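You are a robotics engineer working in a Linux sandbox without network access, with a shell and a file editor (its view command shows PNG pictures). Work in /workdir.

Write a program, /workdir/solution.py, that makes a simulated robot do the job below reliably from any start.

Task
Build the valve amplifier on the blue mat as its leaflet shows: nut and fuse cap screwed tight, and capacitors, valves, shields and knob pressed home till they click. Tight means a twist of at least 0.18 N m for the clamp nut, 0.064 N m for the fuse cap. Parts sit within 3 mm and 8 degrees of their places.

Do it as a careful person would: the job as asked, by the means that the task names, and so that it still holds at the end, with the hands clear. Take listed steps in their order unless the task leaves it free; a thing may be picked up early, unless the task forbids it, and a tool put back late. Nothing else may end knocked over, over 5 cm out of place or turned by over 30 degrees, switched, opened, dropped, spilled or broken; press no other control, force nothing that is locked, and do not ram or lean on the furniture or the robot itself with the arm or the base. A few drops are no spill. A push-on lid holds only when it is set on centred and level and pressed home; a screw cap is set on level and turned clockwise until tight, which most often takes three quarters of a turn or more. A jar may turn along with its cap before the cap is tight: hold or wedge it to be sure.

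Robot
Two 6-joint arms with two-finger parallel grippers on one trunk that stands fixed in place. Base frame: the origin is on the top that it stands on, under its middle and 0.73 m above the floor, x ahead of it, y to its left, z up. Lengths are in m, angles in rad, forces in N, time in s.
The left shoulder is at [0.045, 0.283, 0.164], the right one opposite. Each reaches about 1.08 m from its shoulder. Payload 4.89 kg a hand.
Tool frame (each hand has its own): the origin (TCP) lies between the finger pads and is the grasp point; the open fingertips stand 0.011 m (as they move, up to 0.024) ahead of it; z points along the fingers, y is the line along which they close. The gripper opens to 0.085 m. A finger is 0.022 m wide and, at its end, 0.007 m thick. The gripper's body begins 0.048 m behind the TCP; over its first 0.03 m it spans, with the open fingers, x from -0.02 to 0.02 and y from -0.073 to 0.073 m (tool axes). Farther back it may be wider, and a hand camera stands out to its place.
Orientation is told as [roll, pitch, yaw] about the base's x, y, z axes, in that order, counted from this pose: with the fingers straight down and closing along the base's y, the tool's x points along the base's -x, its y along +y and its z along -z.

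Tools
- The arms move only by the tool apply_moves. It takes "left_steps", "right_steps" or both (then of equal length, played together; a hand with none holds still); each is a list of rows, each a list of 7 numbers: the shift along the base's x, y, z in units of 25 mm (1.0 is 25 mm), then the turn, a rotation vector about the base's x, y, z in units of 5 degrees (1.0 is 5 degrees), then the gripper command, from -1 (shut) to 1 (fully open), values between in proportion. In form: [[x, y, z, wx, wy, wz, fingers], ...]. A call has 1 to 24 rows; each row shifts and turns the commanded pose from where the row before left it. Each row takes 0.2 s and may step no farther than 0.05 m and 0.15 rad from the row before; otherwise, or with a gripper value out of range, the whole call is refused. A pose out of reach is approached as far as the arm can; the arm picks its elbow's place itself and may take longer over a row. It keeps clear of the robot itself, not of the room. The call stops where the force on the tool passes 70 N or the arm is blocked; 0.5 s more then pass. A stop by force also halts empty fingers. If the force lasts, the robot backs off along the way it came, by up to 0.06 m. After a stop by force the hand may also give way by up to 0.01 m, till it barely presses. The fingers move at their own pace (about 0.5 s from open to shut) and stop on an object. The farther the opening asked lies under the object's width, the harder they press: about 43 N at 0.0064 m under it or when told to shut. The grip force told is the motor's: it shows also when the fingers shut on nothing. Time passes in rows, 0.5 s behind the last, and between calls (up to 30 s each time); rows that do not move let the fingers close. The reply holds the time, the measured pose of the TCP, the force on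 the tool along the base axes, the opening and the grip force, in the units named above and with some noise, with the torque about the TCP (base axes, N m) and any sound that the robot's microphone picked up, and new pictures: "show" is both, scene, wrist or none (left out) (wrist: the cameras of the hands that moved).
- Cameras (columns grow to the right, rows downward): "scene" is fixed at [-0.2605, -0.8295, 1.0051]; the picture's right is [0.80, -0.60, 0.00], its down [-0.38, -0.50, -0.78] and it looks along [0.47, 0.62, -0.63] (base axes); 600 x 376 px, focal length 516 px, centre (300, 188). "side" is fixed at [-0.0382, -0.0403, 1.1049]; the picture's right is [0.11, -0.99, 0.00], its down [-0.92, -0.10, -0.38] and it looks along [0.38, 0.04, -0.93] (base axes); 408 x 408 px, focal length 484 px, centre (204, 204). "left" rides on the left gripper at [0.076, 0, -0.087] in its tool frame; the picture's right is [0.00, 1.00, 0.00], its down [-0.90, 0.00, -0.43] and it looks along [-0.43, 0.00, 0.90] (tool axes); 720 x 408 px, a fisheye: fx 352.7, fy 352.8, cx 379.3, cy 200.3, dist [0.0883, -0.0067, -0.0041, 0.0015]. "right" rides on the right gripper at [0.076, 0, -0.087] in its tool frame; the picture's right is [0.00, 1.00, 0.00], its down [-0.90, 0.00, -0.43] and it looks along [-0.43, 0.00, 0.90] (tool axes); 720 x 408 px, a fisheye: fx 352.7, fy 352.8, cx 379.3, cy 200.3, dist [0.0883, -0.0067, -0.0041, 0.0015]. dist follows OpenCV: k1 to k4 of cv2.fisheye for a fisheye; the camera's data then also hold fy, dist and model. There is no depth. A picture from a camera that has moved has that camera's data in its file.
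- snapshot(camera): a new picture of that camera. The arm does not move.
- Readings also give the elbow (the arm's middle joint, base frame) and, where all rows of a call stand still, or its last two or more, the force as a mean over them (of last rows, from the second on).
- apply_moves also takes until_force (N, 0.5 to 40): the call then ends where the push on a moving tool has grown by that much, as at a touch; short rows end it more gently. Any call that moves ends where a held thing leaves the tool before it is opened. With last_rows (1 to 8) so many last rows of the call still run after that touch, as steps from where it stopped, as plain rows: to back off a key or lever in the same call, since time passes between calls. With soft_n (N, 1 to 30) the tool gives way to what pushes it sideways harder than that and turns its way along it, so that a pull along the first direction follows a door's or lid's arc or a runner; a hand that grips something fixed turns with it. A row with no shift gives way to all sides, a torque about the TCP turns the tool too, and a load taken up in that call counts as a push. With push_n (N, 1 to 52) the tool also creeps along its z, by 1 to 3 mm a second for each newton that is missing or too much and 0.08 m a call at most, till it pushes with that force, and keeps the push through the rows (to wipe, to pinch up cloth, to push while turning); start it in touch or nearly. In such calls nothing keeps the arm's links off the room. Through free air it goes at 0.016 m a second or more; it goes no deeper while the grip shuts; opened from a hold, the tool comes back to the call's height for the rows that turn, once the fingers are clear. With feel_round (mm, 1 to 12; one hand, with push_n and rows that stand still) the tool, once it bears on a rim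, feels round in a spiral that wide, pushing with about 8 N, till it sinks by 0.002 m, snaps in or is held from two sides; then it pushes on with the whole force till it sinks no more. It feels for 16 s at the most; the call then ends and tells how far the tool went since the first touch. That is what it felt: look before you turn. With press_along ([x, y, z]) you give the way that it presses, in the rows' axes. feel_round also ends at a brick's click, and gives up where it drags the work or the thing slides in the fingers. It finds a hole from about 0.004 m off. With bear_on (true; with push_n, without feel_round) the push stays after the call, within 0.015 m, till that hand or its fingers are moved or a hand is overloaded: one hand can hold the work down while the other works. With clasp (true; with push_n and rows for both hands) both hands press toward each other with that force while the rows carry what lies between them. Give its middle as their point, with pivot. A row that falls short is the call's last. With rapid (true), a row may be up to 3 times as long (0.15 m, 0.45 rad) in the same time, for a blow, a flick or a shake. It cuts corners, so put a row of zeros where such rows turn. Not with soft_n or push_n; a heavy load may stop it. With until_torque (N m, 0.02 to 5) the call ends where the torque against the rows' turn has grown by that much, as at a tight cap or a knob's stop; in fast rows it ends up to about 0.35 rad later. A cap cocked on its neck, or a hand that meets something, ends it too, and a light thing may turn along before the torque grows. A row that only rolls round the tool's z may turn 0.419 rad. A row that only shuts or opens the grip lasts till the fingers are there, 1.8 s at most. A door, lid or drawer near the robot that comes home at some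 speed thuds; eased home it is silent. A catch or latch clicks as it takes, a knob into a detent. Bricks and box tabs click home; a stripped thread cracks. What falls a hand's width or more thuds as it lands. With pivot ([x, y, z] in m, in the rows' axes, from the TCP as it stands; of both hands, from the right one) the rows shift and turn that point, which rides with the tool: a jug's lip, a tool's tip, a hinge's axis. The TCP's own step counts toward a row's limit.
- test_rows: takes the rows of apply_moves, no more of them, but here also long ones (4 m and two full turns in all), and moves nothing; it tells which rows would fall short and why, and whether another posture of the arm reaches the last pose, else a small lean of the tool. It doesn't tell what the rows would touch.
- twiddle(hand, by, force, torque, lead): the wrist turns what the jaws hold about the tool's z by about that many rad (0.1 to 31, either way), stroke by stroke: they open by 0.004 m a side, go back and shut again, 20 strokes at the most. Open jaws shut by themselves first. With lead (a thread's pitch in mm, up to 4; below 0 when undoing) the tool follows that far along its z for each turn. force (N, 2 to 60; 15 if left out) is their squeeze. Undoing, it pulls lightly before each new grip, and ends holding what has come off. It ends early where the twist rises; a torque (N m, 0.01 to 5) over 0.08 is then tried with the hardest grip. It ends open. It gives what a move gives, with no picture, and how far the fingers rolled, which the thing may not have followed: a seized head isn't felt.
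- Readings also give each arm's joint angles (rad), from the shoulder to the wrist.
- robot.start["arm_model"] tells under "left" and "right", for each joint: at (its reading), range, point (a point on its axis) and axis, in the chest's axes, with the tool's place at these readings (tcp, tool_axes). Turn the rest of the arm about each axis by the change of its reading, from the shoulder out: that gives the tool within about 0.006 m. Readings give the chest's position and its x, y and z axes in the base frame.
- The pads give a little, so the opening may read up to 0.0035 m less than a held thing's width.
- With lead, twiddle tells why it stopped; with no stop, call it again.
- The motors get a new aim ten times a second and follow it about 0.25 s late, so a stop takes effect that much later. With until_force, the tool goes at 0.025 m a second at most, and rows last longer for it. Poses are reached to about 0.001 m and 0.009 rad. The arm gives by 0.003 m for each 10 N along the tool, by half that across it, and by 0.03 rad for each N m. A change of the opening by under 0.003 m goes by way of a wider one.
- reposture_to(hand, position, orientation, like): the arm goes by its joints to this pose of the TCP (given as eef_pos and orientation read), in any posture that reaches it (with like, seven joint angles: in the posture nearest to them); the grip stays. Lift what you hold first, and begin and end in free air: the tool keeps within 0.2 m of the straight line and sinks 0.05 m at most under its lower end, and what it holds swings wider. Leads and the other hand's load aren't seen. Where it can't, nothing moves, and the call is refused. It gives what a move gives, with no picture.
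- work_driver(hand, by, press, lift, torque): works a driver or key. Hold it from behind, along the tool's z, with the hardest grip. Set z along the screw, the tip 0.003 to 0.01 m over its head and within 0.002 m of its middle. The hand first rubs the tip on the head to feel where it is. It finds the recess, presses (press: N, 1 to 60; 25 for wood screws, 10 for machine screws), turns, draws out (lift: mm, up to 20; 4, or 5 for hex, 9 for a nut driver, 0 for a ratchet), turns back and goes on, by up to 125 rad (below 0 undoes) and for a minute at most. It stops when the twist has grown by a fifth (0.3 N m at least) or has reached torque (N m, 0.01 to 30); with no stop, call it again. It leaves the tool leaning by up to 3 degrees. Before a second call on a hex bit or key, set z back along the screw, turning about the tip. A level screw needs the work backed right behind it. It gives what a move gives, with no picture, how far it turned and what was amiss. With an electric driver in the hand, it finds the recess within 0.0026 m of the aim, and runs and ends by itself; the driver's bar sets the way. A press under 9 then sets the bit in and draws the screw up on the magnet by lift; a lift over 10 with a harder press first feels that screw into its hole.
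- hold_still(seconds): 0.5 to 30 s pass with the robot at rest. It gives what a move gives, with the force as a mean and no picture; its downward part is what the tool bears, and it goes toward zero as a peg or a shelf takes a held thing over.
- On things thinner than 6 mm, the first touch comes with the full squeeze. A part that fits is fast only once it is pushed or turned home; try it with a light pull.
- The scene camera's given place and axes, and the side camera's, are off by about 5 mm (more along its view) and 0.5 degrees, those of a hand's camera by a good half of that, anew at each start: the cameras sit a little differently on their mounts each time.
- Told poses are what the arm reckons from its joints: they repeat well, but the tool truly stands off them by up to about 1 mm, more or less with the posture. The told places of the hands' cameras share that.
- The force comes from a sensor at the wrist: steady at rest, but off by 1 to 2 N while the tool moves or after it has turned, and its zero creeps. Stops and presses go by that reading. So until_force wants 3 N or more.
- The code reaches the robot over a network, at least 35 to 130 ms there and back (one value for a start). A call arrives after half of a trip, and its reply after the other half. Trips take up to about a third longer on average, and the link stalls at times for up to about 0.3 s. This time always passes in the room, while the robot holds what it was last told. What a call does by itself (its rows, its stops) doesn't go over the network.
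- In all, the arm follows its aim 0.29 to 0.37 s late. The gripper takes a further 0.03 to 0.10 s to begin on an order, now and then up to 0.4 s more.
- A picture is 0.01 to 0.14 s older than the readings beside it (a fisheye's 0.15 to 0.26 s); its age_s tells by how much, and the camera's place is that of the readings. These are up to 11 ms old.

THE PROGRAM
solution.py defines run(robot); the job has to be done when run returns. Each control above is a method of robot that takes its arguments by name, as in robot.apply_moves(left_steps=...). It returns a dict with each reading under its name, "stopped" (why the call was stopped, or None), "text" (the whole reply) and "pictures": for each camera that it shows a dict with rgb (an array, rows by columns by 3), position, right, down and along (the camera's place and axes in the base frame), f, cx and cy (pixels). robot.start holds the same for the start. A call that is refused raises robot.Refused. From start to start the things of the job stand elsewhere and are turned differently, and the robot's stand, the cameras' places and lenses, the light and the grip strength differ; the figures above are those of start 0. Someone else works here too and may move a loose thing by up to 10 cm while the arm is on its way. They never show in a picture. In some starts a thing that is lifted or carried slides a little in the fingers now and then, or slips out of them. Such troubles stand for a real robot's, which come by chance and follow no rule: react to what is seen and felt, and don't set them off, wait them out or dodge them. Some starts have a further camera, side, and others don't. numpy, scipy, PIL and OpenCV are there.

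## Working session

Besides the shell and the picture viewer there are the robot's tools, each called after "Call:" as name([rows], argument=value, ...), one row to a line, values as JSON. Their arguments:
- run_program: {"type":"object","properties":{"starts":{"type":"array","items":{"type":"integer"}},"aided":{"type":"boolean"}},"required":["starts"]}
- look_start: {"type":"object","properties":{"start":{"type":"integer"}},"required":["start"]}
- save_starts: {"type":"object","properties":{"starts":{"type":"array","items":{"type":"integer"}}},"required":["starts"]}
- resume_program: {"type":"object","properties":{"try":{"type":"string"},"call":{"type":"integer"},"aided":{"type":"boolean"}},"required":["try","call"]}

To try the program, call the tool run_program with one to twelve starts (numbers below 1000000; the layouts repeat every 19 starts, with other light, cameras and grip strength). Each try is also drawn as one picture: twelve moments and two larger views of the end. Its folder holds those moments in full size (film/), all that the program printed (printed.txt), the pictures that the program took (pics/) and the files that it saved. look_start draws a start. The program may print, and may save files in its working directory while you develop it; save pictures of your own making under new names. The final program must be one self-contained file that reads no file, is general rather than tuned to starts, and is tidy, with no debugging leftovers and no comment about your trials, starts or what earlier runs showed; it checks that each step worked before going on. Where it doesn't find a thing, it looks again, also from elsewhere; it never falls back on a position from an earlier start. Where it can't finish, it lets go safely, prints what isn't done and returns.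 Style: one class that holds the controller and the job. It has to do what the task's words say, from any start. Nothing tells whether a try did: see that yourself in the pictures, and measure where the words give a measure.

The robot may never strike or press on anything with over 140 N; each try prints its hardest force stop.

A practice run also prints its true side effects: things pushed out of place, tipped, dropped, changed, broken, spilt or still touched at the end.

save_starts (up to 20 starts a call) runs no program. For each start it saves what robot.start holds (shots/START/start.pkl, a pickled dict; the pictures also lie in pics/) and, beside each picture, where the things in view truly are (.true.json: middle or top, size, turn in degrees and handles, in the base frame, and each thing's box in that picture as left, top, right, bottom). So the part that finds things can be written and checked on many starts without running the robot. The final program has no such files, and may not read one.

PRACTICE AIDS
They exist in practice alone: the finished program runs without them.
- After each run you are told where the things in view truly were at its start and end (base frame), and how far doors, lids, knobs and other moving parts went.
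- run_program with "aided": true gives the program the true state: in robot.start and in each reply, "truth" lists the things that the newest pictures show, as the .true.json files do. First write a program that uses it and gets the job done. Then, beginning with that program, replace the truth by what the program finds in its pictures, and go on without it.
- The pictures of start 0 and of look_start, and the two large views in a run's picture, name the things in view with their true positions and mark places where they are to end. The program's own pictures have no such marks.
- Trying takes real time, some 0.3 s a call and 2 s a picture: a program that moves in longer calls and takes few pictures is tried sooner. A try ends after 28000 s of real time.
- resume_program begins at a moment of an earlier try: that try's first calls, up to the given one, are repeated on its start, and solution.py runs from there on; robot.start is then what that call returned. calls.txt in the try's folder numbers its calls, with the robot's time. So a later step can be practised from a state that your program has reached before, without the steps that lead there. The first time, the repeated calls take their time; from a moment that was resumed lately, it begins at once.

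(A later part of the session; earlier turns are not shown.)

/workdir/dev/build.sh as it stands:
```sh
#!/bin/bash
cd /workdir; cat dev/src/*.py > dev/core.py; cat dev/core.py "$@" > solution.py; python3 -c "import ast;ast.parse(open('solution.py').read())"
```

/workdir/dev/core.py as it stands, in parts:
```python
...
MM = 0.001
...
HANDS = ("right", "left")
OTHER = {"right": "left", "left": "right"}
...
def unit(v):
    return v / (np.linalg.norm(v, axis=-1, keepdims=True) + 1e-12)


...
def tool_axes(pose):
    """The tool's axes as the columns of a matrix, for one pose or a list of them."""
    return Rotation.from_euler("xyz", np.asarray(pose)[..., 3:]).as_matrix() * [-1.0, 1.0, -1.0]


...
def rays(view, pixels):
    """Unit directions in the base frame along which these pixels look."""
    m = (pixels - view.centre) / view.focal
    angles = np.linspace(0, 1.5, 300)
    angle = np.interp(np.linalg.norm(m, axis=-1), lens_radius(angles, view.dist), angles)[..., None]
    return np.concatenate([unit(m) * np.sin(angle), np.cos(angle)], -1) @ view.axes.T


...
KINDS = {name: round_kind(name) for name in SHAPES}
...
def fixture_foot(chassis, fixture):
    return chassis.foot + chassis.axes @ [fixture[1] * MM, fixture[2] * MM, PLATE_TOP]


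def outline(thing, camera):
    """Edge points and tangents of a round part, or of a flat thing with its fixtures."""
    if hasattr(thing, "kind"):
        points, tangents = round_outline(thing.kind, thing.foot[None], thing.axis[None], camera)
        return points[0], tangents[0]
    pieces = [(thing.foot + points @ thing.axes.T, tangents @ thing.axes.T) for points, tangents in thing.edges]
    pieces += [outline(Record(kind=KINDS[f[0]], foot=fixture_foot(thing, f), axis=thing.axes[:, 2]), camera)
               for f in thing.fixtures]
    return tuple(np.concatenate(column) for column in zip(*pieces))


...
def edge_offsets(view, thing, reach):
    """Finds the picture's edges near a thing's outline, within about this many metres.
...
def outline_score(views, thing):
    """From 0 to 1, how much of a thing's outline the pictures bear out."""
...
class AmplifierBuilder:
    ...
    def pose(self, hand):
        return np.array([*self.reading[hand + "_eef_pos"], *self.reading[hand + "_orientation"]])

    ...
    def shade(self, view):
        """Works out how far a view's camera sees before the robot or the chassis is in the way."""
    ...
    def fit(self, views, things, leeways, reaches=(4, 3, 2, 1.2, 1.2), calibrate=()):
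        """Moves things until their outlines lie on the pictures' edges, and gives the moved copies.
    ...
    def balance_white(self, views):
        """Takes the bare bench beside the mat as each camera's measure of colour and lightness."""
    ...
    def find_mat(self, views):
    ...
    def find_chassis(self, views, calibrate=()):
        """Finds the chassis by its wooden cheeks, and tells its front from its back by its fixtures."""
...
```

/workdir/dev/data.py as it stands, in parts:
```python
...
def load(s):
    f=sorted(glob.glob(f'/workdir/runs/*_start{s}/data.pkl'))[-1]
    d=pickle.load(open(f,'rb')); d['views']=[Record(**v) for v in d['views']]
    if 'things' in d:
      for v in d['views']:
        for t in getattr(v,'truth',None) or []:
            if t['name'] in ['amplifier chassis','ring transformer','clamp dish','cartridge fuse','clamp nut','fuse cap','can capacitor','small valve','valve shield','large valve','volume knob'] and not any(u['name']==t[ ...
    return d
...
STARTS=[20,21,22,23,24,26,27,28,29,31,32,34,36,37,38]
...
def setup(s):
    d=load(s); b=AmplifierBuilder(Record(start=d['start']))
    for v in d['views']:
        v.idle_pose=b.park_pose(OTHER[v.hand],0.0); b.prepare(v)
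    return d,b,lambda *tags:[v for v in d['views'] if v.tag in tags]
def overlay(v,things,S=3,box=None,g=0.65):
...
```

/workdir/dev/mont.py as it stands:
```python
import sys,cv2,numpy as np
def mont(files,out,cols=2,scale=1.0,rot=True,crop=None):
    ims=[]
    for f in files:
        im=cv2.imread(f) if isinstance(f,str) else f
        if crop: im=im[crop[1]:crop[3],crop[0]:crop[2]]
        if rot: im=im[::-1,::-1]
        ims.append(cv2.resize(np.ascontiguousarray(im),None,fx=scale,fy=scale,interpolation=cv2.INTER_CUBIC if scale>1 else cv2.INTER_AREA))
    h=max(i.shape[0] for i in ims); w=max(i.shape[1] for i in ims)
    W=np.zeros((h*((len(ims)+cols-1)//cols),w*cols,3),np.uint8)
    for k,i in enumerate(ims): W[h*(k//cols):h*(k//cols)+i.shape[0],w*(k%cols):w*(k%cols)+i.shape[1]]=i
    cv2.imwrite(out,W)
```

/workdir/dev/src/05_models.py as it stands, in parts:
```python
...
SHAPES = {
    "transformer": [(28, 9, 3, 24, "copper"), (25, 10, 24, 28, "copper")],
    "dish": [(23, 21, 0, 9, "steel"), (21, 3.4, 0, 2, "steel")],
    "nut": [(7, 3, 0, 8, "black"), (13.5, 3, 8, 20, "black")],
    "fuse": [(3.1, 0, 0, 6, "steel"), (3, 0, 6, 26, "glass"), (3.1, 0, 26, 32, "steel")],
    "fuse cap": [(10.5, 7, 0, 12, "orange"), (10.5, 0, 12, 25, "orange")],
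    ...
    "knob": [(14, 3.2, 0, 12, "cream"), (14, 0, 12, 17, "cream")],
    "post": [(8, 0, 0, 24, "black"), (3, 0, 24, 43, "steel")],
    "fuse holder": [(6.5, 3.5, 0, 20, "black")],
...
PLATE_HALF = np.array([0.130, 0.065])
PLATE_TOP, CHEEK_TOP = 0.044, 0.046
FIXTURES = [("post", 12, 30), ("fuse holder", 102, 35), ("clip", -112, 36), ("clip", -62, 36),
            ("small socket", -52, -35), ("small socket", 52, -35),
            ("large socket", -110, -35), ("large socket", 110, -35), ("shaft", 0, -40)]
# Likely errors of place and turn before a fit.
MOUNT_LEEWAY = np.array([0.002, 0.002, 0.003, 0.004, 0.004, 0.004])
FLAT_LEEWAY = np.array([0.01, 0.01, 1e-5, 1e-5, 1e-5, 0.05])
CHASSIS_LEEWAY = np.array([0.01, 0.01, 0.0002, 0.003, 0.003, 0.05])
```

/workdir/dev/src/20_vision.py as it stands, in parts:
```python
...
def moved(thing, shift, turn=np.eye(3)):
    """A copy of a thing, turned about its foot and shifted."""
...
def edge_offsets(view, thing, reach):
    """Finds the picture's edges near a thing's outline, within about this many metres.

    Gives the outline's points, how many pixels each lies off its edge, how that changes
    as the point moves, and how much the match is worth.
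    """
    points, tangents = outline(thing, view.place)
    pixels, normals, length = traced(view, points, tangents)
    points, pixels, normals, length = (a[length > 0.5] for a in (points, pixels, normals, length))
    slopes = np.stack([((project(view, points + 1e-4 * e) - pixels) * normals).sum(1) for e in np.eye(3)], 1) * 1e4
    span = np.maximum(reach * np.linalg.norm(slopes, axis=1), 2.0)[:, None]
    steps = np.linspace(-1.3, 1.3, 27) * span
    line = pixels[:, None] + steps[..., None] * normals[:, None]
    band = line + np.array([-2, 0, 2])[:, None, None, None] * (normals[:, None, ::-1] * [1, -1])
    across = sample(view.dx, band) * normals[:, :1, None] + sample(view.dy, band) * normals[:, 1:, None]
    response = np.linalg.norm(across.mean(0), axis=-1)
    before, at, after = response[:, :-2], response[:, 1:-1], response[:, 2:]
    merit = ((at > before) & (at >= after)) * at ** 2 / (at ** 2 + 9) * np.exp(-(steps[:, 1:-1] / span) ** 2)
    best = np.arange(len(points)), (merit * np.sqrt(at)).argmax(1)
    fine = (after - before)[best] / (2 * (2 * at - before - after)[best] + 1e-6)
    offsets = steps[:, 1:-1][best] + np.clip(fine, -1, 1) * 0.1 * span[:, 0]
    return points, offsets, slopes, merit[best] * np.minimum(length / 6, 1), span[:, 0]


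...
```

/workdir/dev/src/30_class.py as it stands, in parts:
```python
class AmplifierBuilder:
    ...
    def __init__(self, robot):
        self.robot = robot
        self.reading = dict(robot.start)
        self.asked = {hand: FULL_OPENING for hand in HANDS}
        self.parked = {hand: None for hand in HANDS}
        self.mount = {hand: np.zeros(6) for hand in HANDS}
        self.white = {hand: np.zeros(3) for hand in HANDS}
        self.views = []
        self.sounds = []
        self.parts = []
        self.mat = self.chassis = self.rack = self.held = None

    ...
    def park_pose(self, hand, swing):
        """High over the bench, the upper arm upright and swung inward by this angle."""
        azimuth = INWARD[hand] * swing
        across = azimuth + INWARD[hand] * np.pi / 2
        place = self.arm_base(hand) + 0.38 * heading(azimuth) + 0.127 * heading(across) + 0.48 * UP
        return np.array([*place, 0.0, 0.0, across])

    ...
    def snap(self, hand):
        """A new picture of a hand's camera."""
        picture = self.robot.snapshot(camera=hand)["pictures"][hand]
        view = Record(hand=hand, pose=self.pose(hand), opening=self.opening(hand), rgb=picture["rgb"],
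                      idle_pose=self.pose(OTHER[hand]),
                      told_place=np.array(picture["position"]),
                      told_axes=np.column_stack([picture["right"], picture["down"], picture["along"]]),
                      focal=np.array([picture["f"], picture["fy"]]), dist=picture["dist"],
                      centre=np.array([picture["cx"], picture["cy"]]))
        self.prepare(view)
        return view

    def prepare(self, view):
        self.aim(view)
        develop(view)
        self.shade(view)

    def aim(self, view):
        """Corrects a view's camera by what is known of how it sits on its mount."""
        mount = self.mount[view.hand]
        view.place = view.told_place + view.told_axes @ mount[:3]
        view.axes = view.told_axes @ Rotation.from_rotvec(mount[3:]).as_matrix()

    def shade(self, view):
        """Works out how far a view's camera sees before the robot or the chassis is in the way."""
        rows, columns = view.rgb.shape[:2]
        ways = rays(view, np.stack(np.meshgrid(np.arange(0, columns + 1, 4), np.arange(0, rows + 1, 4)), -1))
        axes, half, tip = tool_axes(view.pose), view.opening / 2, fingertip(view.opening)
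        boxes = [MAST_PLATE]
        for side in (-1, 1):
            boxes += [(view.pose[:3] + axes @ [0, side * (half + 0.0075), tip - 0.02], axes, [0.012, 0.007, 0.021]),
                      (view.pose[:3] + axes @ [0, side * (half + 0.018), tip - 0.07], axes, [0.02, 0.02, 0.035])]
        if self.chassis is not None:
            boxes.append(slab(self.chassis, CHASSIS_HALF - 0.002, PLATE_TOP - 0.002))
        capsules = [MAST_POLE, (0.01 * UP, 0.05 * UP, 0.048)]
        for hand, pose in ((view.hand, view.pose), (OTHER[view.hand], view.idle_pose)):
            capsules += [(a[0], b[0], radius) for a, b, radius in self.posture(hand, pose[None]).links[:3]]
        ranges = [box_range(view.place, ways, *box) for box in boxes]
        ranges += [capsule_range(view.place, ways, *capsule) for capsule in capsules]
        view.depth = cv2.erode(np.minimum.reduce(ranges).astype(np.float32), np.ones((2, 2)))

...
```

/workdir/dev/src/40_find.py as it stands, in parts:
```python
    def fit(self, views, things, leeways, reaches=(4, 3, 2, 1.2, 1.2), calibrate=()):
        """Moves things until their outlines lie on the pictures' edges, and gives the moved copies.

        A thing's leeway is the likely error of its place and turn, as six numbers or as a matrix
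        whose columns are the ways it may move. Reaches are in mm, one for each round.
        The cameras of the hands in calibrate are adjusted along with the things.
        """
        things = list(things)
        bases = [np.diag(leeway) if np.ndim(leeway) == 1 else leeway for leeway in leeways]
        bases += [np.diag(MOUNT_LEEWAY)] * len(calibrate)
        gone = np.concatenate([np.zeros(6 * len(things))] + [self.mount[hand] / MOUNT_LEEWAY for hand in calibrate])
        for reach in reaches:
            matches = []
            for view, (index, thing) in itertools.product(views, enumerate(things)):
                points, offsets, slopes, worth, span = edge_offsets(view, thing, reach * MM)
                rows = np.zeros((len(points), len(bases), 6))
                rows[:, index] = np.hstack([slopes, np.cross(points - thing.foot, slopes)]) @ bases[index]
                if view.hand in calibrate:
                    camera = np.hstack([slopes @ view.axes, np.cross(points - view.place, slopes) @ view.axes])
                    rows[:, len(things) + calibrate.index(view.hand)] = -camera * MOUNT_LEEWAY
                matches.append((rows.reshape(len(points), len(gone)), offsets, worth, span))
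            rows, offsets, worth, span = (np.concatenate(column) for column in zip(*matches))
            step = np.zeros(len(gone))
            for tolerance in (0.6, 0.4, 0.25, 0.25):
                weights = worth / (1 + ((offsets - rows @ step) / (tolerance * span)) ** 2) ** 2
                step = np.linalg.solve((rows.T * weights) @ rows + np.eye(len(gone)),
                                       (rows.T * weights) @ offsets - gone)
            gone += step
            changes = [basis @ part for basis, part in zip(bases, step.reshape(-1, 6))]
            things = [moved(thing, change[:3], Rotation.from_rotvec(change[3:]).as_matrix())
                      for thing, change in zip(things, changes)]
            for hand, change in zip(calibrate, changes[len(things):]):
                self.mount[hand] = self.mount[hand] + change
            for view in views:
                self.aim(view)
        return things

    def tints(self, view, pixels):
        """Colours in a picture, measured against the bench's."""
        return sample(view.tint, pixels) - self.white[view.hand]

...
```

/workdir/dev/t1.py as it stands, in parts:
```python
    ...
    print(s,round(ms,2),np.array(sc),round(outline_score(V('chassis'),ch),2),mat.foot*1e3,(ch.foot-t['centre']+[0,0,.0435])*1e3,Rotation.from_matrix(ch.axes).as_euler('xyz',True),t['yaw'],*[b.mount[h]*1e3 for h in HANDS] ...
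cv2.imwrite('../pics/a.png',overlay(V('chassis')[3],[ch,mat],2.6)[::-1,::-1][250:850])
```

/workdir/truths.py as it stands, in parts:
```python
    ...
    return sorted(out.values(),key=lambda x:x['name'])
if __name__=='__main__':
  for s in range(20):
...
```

```bash
cd /workdir/dev; python3 -c "
from data import *
for s in (38,20):
  d=load(s)
  for h in HANDS:
    V=[v for v in d['views'] if v.hand==h]
    A=np.array([Rotation.from_matrix(tool_axes(v.pose).T@v.told_axes).as_euler('xyz') for v in V])
    P=np.array([(v.told_place-v.pose[:3])@v.told_axes for v in V])
    print(h,A.mean(0)*1e3,A.std(0)*1e3,P.mean(0)*1e3,P.std(0)*1e3)
for s in (0,1):
  st=pickle.load(open(f'../shots/{s}/start.pkl','rb'))
  for h in HANDS:
    p=st['pictures'][h]; A=np.column_stack([p['right'],p['down'],p['along']]); T=np.array(st['chest axes']).T@np.array(st['arm_model'][h]['tool_axes']).T
    print(Rotation.from_matrix(T.T@A).as_euler('xyz')*1e3,(p['position']-st[h+'_eef_pos'])@T*1e3)
"
```

```text
right [-444.97    0.12 1570.35] [1.34 1.13 0.92] [   0.02  -32.54 -110.98] [0.36 0.34 0.19]
left [-445.21    0.45 1570.45] [0.78 1.06 0.69] [  -0.05  -32.04 -110.44] [0.36 0.39 0.27]
right [-445.45    0.1  1571.29] [1.9  1.78 0.69] [   0.02  -31.57 -111.04] [0.24 0.27 0.17]
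left [-445.14    0.39 1571.04] [1.39 1.71 0.74] [  -0.06  -31.78 -110.44] [0.61 0.46 0.16]
[-443.93    0.71 1570.55] [ 76.8   -0.06 -86.6 ]
[-443.64    0.54 1571.12] [ 76.19   0.28 -86.42]
[-445.66    0.59 1570.7 ] [ 76.12  -0.   -86.68]
[-445.52    0.3  1570.58] [ 76.89  -0.17 -85.91]
```

```bash
cd /workdir/dev
sed -i 's/^PLATE_TOP, CHEEK_TOP = .*/PLATE_TOP, CHEEK_TOP = 0.046, 0.048/; s/"post": \[(8, 0, 0, 24, "black"), (3, 0, 24, 43/"post": [(8, 0, 0, 22, "black"), (3, 0, 22, 41/' src/05_models.py; ./build.sh
cat > refine.py <<'E'
from data import *
from collections import defaultdict
def gather(rows,key,v,th,reach=1.3):
    P,o,S,w,_=edge_offsets(v,th,reach*MM)
    if not len(P): return
    d=P-th.foot; z=d@th.axis; rad=d-z[:,None]*th.axis; r=np.linalg.norm(rad,axis=1)
    zs={q for t in SHAPES[th.kind.name] for q in t[2:4]}; rs={q for t in SHAPES[th.kind.name] for q in t[:2]}
    for i in range(len(P)):
        zi=round(float(z[i]*1e3),3); ri=round(float(r[i]*1e3),3)
        k=(ri,zi if zi in zs else -1) if ri in rs else (0,99)
        rows[(key,*k)].append((S[i]@unit(rad[i])*MM,S[i]@th.axis*MM,o[i],w[i]))
def rsolve(A,o,w):
    x=np.zeros(A.shape[1])
    for _ in range(8):
        ww=w/(1+((o-A@x)/0.8)**2)**2; x=np.linalg.solve((A.T*ww)@A+3*np.eye(len(x)),(A.T*ww)@o)
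    return x,ww.sum()/len(w)
def report(rows):
    last=None
    for k in sorted(rows):
        a=np.array(rows[k]); x,q=rsolve(a[:,:2],a[:,2],a[:,3])
        if k[0]!=last: print('\n'+k[0],end=': '); last=k[0]
        print(f'r{k[1]:g}'+(f' z{k[2]:g}' if k[2]>=0 else ' side'),f'{x[0]:+.1f}'+(f',{x[1]:+.1f}' if k[2]>=0 else ''),f'q{q*100:.0f}',end=' | ')
    print()
if __name__=='__main__':
  rows=defaultdict(list); pos=defaultdict(list); M=[]; cal={}
  for s in STARTS:
    d,b,V=setup(s); b.balance_white(V('park')); b.find_mat(V('park')); b.balance_white(V('survey'))
    ch,sc=b.find_chassis(V('survey')); b.chassis=ch; vs=V('survey','chassis')
    for v in vs: b.shade(v)
    ch,mat=b.fit(vs,[ch,b.mat],[CHASSIS_LEEWAY,FLAT_LEEWAY],(7,5,4,3,2,1.5),HANDS)
    q=[outline_score([v],ch) for v in vs]; vs=[v for v,x in zip(vs,q) if x>0.8*np.percentile(q,70)]
    ch,mat=b.fit(vs,[ch,mat],[CHASSIS_LEEWAY,FLAT_LEEWAY],(2,1.5,1.2),HANDS)
    cal[s]=(b.mount,b.white,ch,mat)
    M+=[b.mount[h]*1e3 for h in HANDS]; pos['z'].append(ch.foot*1e3-[t for t in d['things'] if 'chassis' in t['name']][0]['centre']*np.array([1e3,1e3,0]))
    for f in FIXTURES:
        th=Record(kind=KINDS[f[0]],foot=fixture_foot(ch,f),axis=ch.axes[:,2])
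        t2,=b.fit(vs,[th],[np.array([.002,.002,1e-6,1e-6,1e-6,1e-6])],(1.5,1.2))
        pos[f].append((t2.foot-th.foot)@ch.axes*1e3)
        for v in vs:
            if v.tag=='chassis': gather(rows,f[0],v,t2)
    for v in vs:
      for nm,th in(('box',Record(**{**vars(ch),'fixtures':[]})),('mat',mat)):
        P,o,S,w,_=edge_offsets(v,th,.0013); L=(P-th.foot)@th.axes*1e3; S=S@th.axes*MM
        for i in range(len(P)):
            for a,vals in((0,(142,130,160)),(1,(65,67,275))):
                if round(abs(L[i,a]),2) in vals: rows[nm,round(abs(L[i,a])),round(L[i,2])].append((S[i,a]*np.sign(L[i,a]),S[i,2],o[i],w[i]))
  pickle.dump(cal,open('cal.pkl','wb'))
  print('mount',np.mean(M,0),np.std(M,0))
  for k in pos: print(k,np.median(pos[k],0),np.std(pos[k],0))
  report(rows)
E
python3 refine.py
```

```text
mount [-0.55  0.62 -3.13  0.6   1.83  0.04] [1.42 1.72 2.76 3.85 3.62 3.78]
z [1.02 0.5  1.15] [0.47 0.82 0.35]
('post', 12, 30) [-0.05 -0.24 -0.  ] [0.25 0.2  0.  ]
('fuse holder', 102, 35) [-0.29 -0.13 -0.  ] [0.35 0.25 0.  ]
('clip', -112, 36) [0.09 0.22 0.  ] [0.14 0.19 0.  ]
('clip', -62, 36) [-0.03  0.26  0.  ] [0.17 0.16 0.  ]
('small socket', -52, -35) [0.29 0.25 0.  ] [0.26 0.22 0.  ]
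('small socket', 52, -35) [-0.45  0.5  -0.  ] [0.18 0.12 0.  ]
('large socket', -110, -35) [0.29 0.1  0.  ] [0.23 0.1  0.  ]
('large socket', 110, -35) [-0.43  0.15 -0.  ] [0.27 0.15 0.  ]
('shaft', 0, -40) [-0.04 -0.31 -0.  ] [0.15 0.16 0.  ]

box: r65 z46 -0.0,-0.0 q40 | r67 z48 +0.0,+0.2 q22 | r130 z48 -0.2,-0.1 q31 | r142 z48 -0.1,+0.1 q30 | 
clip: r13 z-0 +0.2,-0.2 q17 | r13 z10 +0.1,-0.1 q15 | r15.5 side +0.0 q10 | r15.5 z0 -0.1,-0.2 q20 | r15.5 z10 -0.1,+0.1 q17 | 
fuse holder: r3.5 z0 +0.1,+0.0 q27 | r3.5 z20 +0.2,-0.1 q11 | r6.5 side +0.1 q25 | r6.5 z0 +0.1,+0.1 q45 | r6.5 z20 +0.1,-0.0 q24 | 
large socket: r10.5 z0 -0.0,-0.2 q19 | r10.5 z8 -0.0,-0.2 q9 | r17 side -0.2 q8 | r17 z0 +0.1,+0.1 q20 | r17 z8 +0.1,-0.4 q13 | 
mat: r160 z2 +0.0,+0.2 q49 | r275 z2 +0.1,+0.1 q32 | 
post: r3 side -0.0 q19 | r3 z22 -0.3,+0.2 q8 | r3 z41 +0.1,-0.2 q12 | r8 side -0.3 q26 | r8 z0 -0.3,+0.1 q25 | r8 z22 -0.2,-0.9 q15 | 
shaft: r3 side +0.1 q14 | r3 z4 -0.1,+0.0 q15 | r3 z16 -0.1,-0.2 q13 | r5 side +0.1 q15 | r5 z0 -0.1,+0.3 q28 | r5 z4 -0.0,-0.1 q26 | 
small socket: r7 z0 +0.3,-0.3 q21 | r7 z8 -0.0,-0.9 q17 | r11.5 side -0.2 q10 | r11.5 z-0 -0.3,-0.4 q22 | r11.5 z8 -0.0,-0.5 q20 | 
```

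```bash
cd /workdir/dev; python3 - <<'E'
s=open('src/20_vision.py').read()
s=s.replace('''    return points, offsets, slopes, merit[best] * np.minimum(length / 6, 1), span[:, 0]
''','''    return Record(points=points, pixels=pixels, normals=normals, offsets=offsets, slopes=slopes,
                  worth=merit[best] * np.minimum(length / 6, 1), span=span[:, 0])


def camera_slopes(view, match):
    """How matched points shift along their normals with each of the camera's errors."""
    from_centre = match.pixels - view.centre
    zoom = (from_centre * match.normals).sum(1)
    return np.column_stack([-match.slopes @ view.axes, -np.cross(match.points - view.place, match.slopes) @ view.axes,
                            match.normals, zoom, zoom * ((from_centre / view.focal) ** 2).sum(1)])
''')
open('src/20_vision.py','w').write(s)
s=open('src/40_find.py').read()
a=s.index('        things = list(things)'); b=s.index('    def tints')
s=s[:a]+'''        bases = [np.diag(leeway) if np.ndim(leeway) == 1 else leeway for leeway in leeways]
        first = 6 * len(things)
        columns = {hand: first + len(CAMERA_LEEWAY) * k + np.arange(len(CAMERA_LEEWAY))
                   for k, hand in enumerate(calibrate)}
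        gone = np.concatenate([np.zeros(first)] + [self.mount[hand] / CAMERA_LEEWAY for hand in calibrate])
        for reach in reaches:
            matches = []
            for view, (k, thing) in itertools.product(views, enumerate(things)):
                match = edge_offsets(view, thing, reach * MM)
                rows = np.zeros((len(match.points), len(gone)))
                turning = np.cross(match.points - thing.foot, match.slopes)
                rows[:, 6 * k:6 * k + 6] = np.hstack([match.slopes, turning]) @ bases[k]
                if view.hand in calibrate:
                    rows[:, columns[view.hand]] = camera_slopes(view, match) * CAMERA_LEEWAY
                matches.append((rows, match.offsets, match.worth, match.span))
            rows, offsets, worth, span = (np.concatenate(column) for column in zip(*matches))
            step = np.zeros(len(gone))
            for tolerance in (0.6, 0.4, 0.3, 0.3):
                weighted = rows.T * worth / (1 + ((offsets - rows @ step) / (tolerance * span)) ** 2) ** 2
                step = np.linalg.solve(weighted @ rows + np.eye(len(gone)), weighted @ offsets - gone)
            gone += step
            changes = [basis @ part for basis, part in zip(bases, step[:first].reshape(-1, 6))]
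            things = [moved(thing, change[:3], Rotation.from_rotvec(change[3:]).as_matrix())
                      for thing, change in zip(things, changes)]
            for hand in calibrate:
                self.mount[hand] = gone[columns[hand]] * CAMERA_LEEWAY
            for view in views:
                self.aim(view)
        return things

'''+s[b:]
open('src/40_find.py','w').write(s)
s=open('src/05_models.py').read()
s=s.replace('MOUNT_LEEWAY = np.array([0.002, 0.002, 0.003, 0.004, 0.004, 0.004])','CAMERA_LEEWAY = np.array([0.002, 0.002, 0.003, 0.004, 0.004, 0.004, 2.0, 2.0, 0.01, 0.01])')
open('src/05_models.py','w').write(s)
s=open('src/30_class.py').read()
s=s.replace('self.mount = {hand: np.zeros(6)','self.mount = {hand: np.zeros(len(CAMERA_LEEWAY))')
s=s.replace('''Rotation.from_rotvec(mount[3:]).as_matrix()
''','''Rotation.from_rotvec(mount[3:6]).as_matrix()
        view.centre = view.told_centre + mount[6:8]
        view.focal = view.told_focal * (1 + mount[8])
        view.dist = view.told_dist + [mount[9], 0, 0, 0]
''').replace(' focal=np',' told_focal=np').replace(' dist=picture["dist"]',' told_dist=np.array(picture["dist"])').replace(' centre=np',' told_centre=np')
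open('src/30_class.py','w').write(s)
s=open('data.py').read()
s=s.replace("v.idle_pose=b.park_pose(OTHER[v.hand],0.0); b.prepare(v)","""if not hasattr(v,'told_focal'): v.idle_pose=b.park_pose(OTHER[v.hand],0.0); v.told_focal,v.told_centre,v.told_dist=v.focal,v.centre,np.array(v.dist)
        b.prepare(v)""")
open('data.py','w').write(s)
s=open('refine.py').read()
s=s.replace("def gather","def eo(*a):\n    m=edge_offsets(*a); return m.points,m.offsets,m.slopes,m.worth,0\ndef gather").replace("_=edge_offsets","_=eo").replace("b.mount[h]*1e3","b.mount[h]*([1e3]*6+[1,1,1e3,1e3])")
open('refine.py','w').write(s)
E
./build.sh; python3 refine.py
```

```text
mount [-0.03  1.53 -6.82  0.29  0.12 -0.94 -0.13  0.95 10.99  4.26] [1.46 1.93 3.08 2.2  2.13 3.36 0.94 0.95 8.87 7.65]
z [ 0.92 -0.06  1.13] [0.32 0.65 0.24]
('post', 12, 30) [ 0.02 -0.19 -0.  ] [0.22 0.2  0.  ]
('fuse holder', 102, 35) [-0.04 -0.21  0.  ] [0.43 0.14 0.  ]
('clip', -112, 36) [0.1  0.11 0.  ] [0.2  0.15 0.  ]
('clip', -62, 36) [-0.06  0.11  0.  ] [0.15 0.16 0.  ]
('small socket', -52, -35) [0.56 0.29 0.  ] [0.19 0.21 0.  ]
('small socket', 52, -35) [-0.61  0.49  0.  ] [0.2  0.14 0.  ]
('large socket', -110, -35) [0.44 0.11 0.  ] [0.29 0.12 0.  ]
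('large socket', 110, -35) [-0.38  0.18  0.  ] [0.31 0.13 0.  ]
('shaft', 0, -40) [-0.01 -0.37  0.  ] [0.15 0.21 0.  ]

box: r65 z46 -0.1,+0.0 q34 | r67 z48 -0.0,+0.1 q21 | r130 z48 -0.2,-0.2 q31 | r142 z48 +0.0,-0.1 q30 | 
clip: r13 z0 +0.3,-0.1 q18 | r13 z10 +0.0,-0.1 q15 | r15.5 side +0.1 q10 | r15.5 z-0 -0.1,-0.1 q24 | r15.5 z10 -0.0,-0.0 q17 | 
fuse holder: r3.5 z0 +0.0,+0.0 q36 | r3.5 z20 +0.2,-0.2 q10 | r6.5 side +0.1 q23 | r6.5 z-0 +0.1,+0.3 q50 | r6.5 z20 +0.1,+0.0 q26 | 
large socket: r10.5 z-0 +0.0,+0.0 q15 | r10.5 z8 -0.1,-0.8 q11 | r17 side -0.3 q8 | r17 z-0 +0.0,+0.2 q22 | r17 z8 +0.0,-0.4 q17 | 
mat: r160 z2 +0.0,+0.2 q55 | r275 z2 +0.1,-0.0 q41 | 
post: r3 side -0.0 q22 | r3 z22 -0.2,+0.2 q6 | r3 z41 +0.1,+0.0 q12 | r8 side -0.2 q28 | r8 z0 -0.4,+0.1 q24 | r8 z22 -0.1,-0.5 q20 | 
shaft: r3 side -0.1 q14 | r3 z4 -0.1,-0.2 q15 | r3 z16 -0.1,-0.1 q12 | r5 side +0.0 q13 | r5 z-0 -0.1,+0.0 q25 | r5 z4 -0.0,+0.0 q31 | 
small socket: r7 z-0 +0.1,+0.1 q21 | r7 z8 -0.0,-0.8 q24 | r11.5 side -0.1 q12 | r11.5 z-0 -0.4,+0.3 q26 | r11.5 z8 -0.1,-0.0 q26 | 
```

```bash
cd /workdir/dev; cat > t2.py <<'E'
from data import *
cal=pickle.load(open('cal.pkl','rb')); s=31
d,b,V=setup(s); ch,mat=cal[s][2:]; b.chassis=ch
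ims=[]
for v in V('chassis'):
    b.shade(v)
    c,=b.fit([v],[ch],[np.array([.01,.01,.01,.02,.02,.02])],(5,4,3,2,2,1.5,1.2,1.2))
    m=edge_offsets(v,c,.0013)
    print((c.foot-ch.foot)*1e3,outline_score([v],c),np.median(np.abs(m.offsets)),m.worth.mean())
    ims.append(overlay(v,[c],4))
cv2.imwrite('../pics/a.png',ims[3][400:1300,600:2300])
E
python3 t2.py
```

```text
[ 0.1   2.19 -5.5 ] 0.6070448867473145 0.6939206970184002 0.4829248464495562
[ 3.34 -0.79 -2.9 ] 0.6344234882286798 1.03889141648427 0.507378886887171
[-1.97 -2.58 -3.01] 0.6182291151959405 1.1832120270321616 0.5034454853816592
[-0.38 -0.6  -2.57] 0.6131541387299141 1.1699835736069097 0.46763014172970363
[-3.11  1.54 -2.43] 0.5421041796969102 1.076079186003164 0.4128744879417454
[ 0.22  1.13 -2.46] 0.6177780277276174 1.1174354139014424 0.47168438715259886
```

View /workdir/pics/a.png

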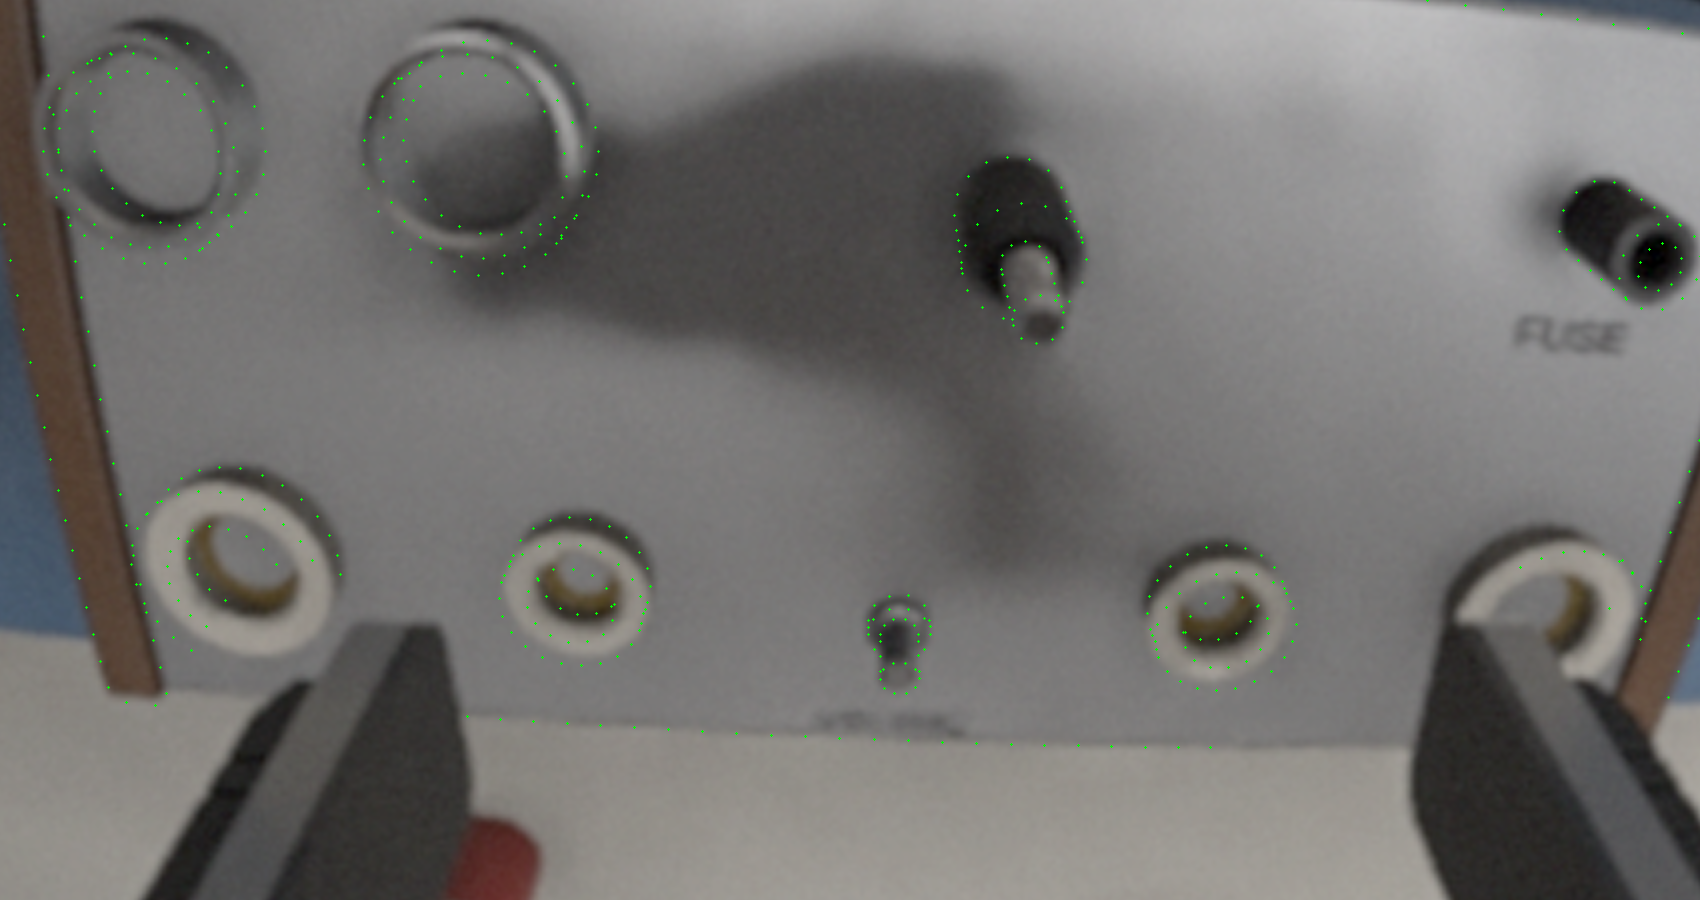

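```bash
cd /workdir/dev; cat > ba.py <<'E'
from data import *
sift=cv2.SIFT_create(contrastThreshold=0.015); bf=cv2.BFMatcher(); out={}
for s in STARTS:
    d,b,V=setup(s); vs=V('survey','chassis','close','park')
    F=[sift.detectAndCompute(cv2.cvtColor(v.rgb,cv2.COLOR_RGB2GRAY),(cv2.resize(v.depth,(720,408))>1).astype('uint8')) for v in vs]
    pairs=[]
    def epi(a,c,p,q):
        r1,r2=rays(a,p),rays(c,q); t=unit(c.place-a.place)
        return 352*(np.cross(r1,r2)@t)/np.sqrt((np.cross(r1,t)**2).sum(1)+(np.cross(r2,t)**2).sum(1))
    for i,j in itertools.combinations(range(len(vs)),2):
        if min(len(F[i][0]),len(F[j][0]))<10 or np.linalg.norm(vs[i].place-vs[j].place)<0.05: continue
        m=[x for x,y in bf.knnMatch(F[i][1],F[j][1],2) if x.distance<0.65*y.distance]
        if len(m)<10: continue
        p=np.array([F[i][0][x.queryIdx].pt for x in m])-.25; q=np.array([F[j][0][x.trainIdx].pt for x in m])-.25
        k=np.nonzero(np.abs(epi(vs[i],vs[j],p,q))<10)[0]
        if len(k)>8: k=k[::max(1,len(k)//40)]; pairs.append((vs[i],vs[j],p[k],q[k]))
    for lens in (0,1):
        L=CAMERA_LEEWAY*([1]*6+[lens]*4)
        def res(x):
            b.mount={'right':x[:10]*L,'left':x[10:]*L}
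            for v in vs: b.aim(v)
            return np.concatenate([epi(*p) for p in pairs]+[x*.3])
        r=least_squares(res,np.zeros(20),loss='soft_l1',f_scale=0.4,max_nfev=25); e=res(r.x)
        print(s,len(e),round(np.median(np.abs(e)),3),*[b.mount[h]*([1e3]*6+[1,1,1e3,1e3]) for h in HANDS[:1]],flush=True)
        out[s,lens]=dict(b.mount)
    if s==27: break
pickle.dump(out,open('ba.pkl','wb'))
E
time python3 ba.py
```

```text
20 5846 0.48 [ 1.54 -0.73  0.46  2.18  2.95  2.17  0.   -0.   -0.   -0.  ]
20 5846 0.453 [ 1.63 -0.65  0.31 -2.91  0.26  1.86 -0.78  2.17  2.72 -0.11]
21 5187 0.487 [ 1.17 -1.71  1.39  5.56  0.36  3.38 -0.   -0.    0.    0.  ]
21 5187 0.462 [ 0.9  -1.78  2.37  4.6  -5.87  2.67 -2.7   0.73 -1.43  2.09]
22 2946 0.623 [-2.04 -2.89  7.26  2.59  0.27 -0.02 -0.   -0.   -0.   -0.  ]
22 2946 0.624 [-1.38 -2.75  5.49 -2.64  0.49  1.01  1.17  1.78  6.59  0.21]
23 4519 0.537 [ 0.61 -3.79 14.    1.68  3.25  2.12 -0.   -0.   -0.   -0.  ]
23 4519 0.531 [ 0.51 -5.63 16.74  8.56  1.33  2.36 -0.87 -2.99 -0.    0.69]
24 6100 0.432 [-0.05  2.15 -8.37  0.42 -4.26 -0.97  0.   -0.    0.   -0.  ]
24 6100 0.409 [-0.32  1.68 -7.19  2.   -7.64 -0.32 -1.63 -0.71 -2.09 -0.06]
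26 5126 0.682 [ 1.18  4.64 -2.82 -1.84 -3.16 -0.12  0.    0.   -0.   -0.  ]
26 5126 0.648 [ 0.91  2.2   0.83  0.44 -9.15  0.34 -2.5  -1.72  3.76 -3.4 ]
27 5233 0.538 [ 1.84  0.39  8.56  1.44  0.29  4.86 -0.   -0.    0.    0.  ]
27 5233 0.502 [ 1.71  0.46  8.14 -4.55 -2.82  4.81 -1.24  2.08  4.33 -4.4 ]
real	2m47.080s
user	3m45.328s
sys	0m6.069s
```

```bash
cd /workdir/dev; python3 - <<'E'
s=open('src/40_find.py').read()
a=s.index('        first = 6 * len(things)'); b=s.index('            rows, offsets, worth, span = ')
s=s[:a]+'''        first, size = 6 * len(things), len(CAMERA_LEEWAY)
        mounts = {hand: first + size * k + np.arange(size) for k, hand in enumerate(calibrate)}
        sways = first + size * len(calibrate) + np.arange(6 * len(views) * bool(calibrate)).reshape(-1, 6)
        gone = np.concatenate([np.zeros(first)] + [self.mount[hand] / CAMERA_LEEWAY for hand in calibrate]
                              + [view.sway / SWAY_LEEWAY for view in views[:len(sways)]])
        for reach in reaches:
            matches = []
            for (n, view), (k, thing) in itertools.product(enumerate(views), enumerate(things)):
                match = edge_offsets(view, thing, reach * MM)
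                rows = np.zeros((len(match.points), len(gone)))
                turning = np.cross(match.points - thing.foot, match.slopes)
                rows[:, 6 * k:6 * k + 6] = np.hstack([match.slopes, turning]) @ bases[k]
                if view.hand in calibrate:
                    slopes = camera_slopes(view, match)
                    rows[:, mounts[view.hand]] = slopes * CAMERA_LEEWAY
                    rows[:, sways[n]] = slopes[:, :6] * SWAY_LEEWAY
                matches.append((rows, match.offsets, match.worth, match.span))
'''+s[b:]
s=s.replace('''                self.mount[hand] = gone[columns[hand]] * CAMERA_LEEWAY
''','''                self.mount[hand] = gone[mounts[hand]] * CAMERA_LEEWAY
            for view, columns in zip(views, sways):
                view.sway = gone[columns] * SWAY_LEEWAY
''').replace("are adjusted along with the things.","are adjusted along with the things: how each sits\n        on its mount, and how far the arm swayed from its told pose in each view.")
open('src/40_find.py','w').write(s)
s=open('src/05_models.py').read()
s=s.replace('2.0, 2.0, 0.01, 0.01])','0.5, 0.5, 0.001, 0.001])\nSWAY_LEEWAY = np.array([0.0005, 0.0005, 0.0005, 0.002, 0.002, 0.002])')
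s=s.replace('-52, -35','-50, -35').replace(' 52, -35',' 50, -35').replace('-112, 36','-112, 38').replace('-62, 36','-62, 38').replace('0.046, 0.048','0.044, 0.046')
open('src/05_models.py','w').write(s)
s=open('src/30_class.py').read()
s=s.replace('@ mount[:3]','@ (mount[:3] + view.sway[:3])').replace('(mount[3:6])','(mount[3:6] + view.sway[3:])').replace("    def prepare(self, view):\n","    def prepare(self, view):\n        view.sway = np.zeros(6)\n")
s=s.replace("[0, side * (half + 0.0075), tip - 0.02], axes, [0.012, 0.007, 0.021]","[0, side * (half + 0.006), tip - 0.02], axes, [0.011, 0.006, 0.02]")
open('src/30_class.py','w').write(s)
s=open('refine.py').read()
s=s.replace("1e-6])],(1.5,1.2))","1e-6])],(3,2,2,1.5,1.5,1.2))").replace("reach=1.3","reach=1.8").replace("for _ in range(8):","for c in (3,3,2,2,1.5,1.5,1,1,.8,.8,.8,.8):").replace("/0.8)","/c)")
open('refine.py','w').write(s)
E
./build.sh; export OMP_NUM_THREADS=1 OPENBLAS_NUM_THREADS=1; time python3 refine.py; python3 t2.py
```

```text
mount [-0.28 -0.02 -2.71 -0.03  0.93 -0.13 -0.08 -0.1   0.47  0.55] [1.41 1.83 2.98 2.89 2.61 3.62 0.11 0.13 0.36 0.41]
z [0.31 0.27 1.08] [0.36 0.42 0.2 ]
('post', 12, 30) [ 0.06 -0.13 -0.  ] [0.13 0.15 0.  ]
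('fuse holder', 102, 35) [-0.5  -0.13 -0.  ] [0.33 0.27 0.  ]
('clip', -112, 38) [ 0.23 -0.06  0.  ] [0.35 0.18 0.  ]
('clip', -62, 38) [-0.24  0.01 -0.  ] [0.16 0.18 0.  ]
('small socket', -50, -35) [-0.55  1.17  0.01] [0.19 0.12 0.01]
('small socket', 50, -35) [0.69 1.01 0.01] [0.14 0.14 0.  ]
('large socket', -110, -35) [2.04 0.53 0.01] [0.24 0.33 0.  ]
('large socket', 110, -35) [-1.89  0.72  0.  ] [0.24 0.32 0.01]
('shaft', 0, -40) [ 0.02 -1.05 -0.01] [0.16 0.19 0.  ]

box: r65 z44 -0.1,+0.0 q56 | r67 z46 -0.0,-0.4 q29 | r130 z46 -0.2,-0.6 q50 | r142 z46 -0.1,+0.3 q53 | 
clip: r13 z-0 +0.2,+0.4 q31 | r13 z10 -0.0,-0.1 q21 | r15.5 side +0.3 q11 | r15.5 z0 -0.0,+0.2 q38 | r15.5 z10 -0.1,+0.1 q21 | 
fuse holder: r3.5 z-0 +0.2,+0.1 q35 | r3.5 z20 +0.8,+0.5 q12 | r6.5 side +0.1 q31 | r6.5 z0 +0.0,+0.7 q50 | r6.5 z20 +0.2,-0.6 q30 | 
large socket: r10.5 z-0 -0.1,-0.2 q24 | r10.5 z8 -0.2,-1.8 q20 | r17 side -0.2 q14 | r17 z-0 -0.5,+0.2 q31 | r17 z8 -0.3,-0.7 q28 | 
mat: r160 z2 +0.1,-0.2 q67 | r275 z2 +0.2,-0.0 q58 | 
post: r3 side -0.1 q28 | r3 z22 -0.4,+0.6 q8 | r3 z41 +0.1,-0.1 q14 | r8 side -0.3 q38 | r8 z0 -0.4,+0.6 q38 | r8 z22 -0.3,-1.3 q22 | 
shaft: r3 side +0.0 q19 | r3 z4 -0.4,-0.3 q21 | r3 z16 -0.0,-0.9 q16 | r5 side +0.1 q24 | r5 z0 +0.2,+0.2 q45 | r5 z4 -0.1,-0.2 q32 | 
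small socket: r7 z-0 -0.2,+0.5 q30 | r7 z8 -0.0,-1.6 q35 | r11.5 side -0.2 q19 | r11.5 z0 -0.1,+0.9 q43 | r11.5 z8 -0.2,-0.3 q44 | 
[ 1.07  2.43 -3.33] 0.5413164021223953 0.8585407767039899 0.4371485990302666
[ 4.01 -0.86 -0.76] 0.6911763323717116 0.8640929859071812 0.5513351627513425
[-1.53 -3.38 -2.17] 0.6666112752855232 0.8792999055782481 0.5543717076238663
[ 0.38 -0.76 -0.67] 0.6645689391885039 1.0063984305305789 0.507196537833693
[-1.9   0.22 -1.01] 0.6384607292933107 0.9580415869129526 0.4507426237309946
[0.13 0.98 0.56] 0.643172567618458 0.8002445271454877 0.5079918169358756
real	1m52.146s
user	1m50.409s
sys	0m2.035s
```

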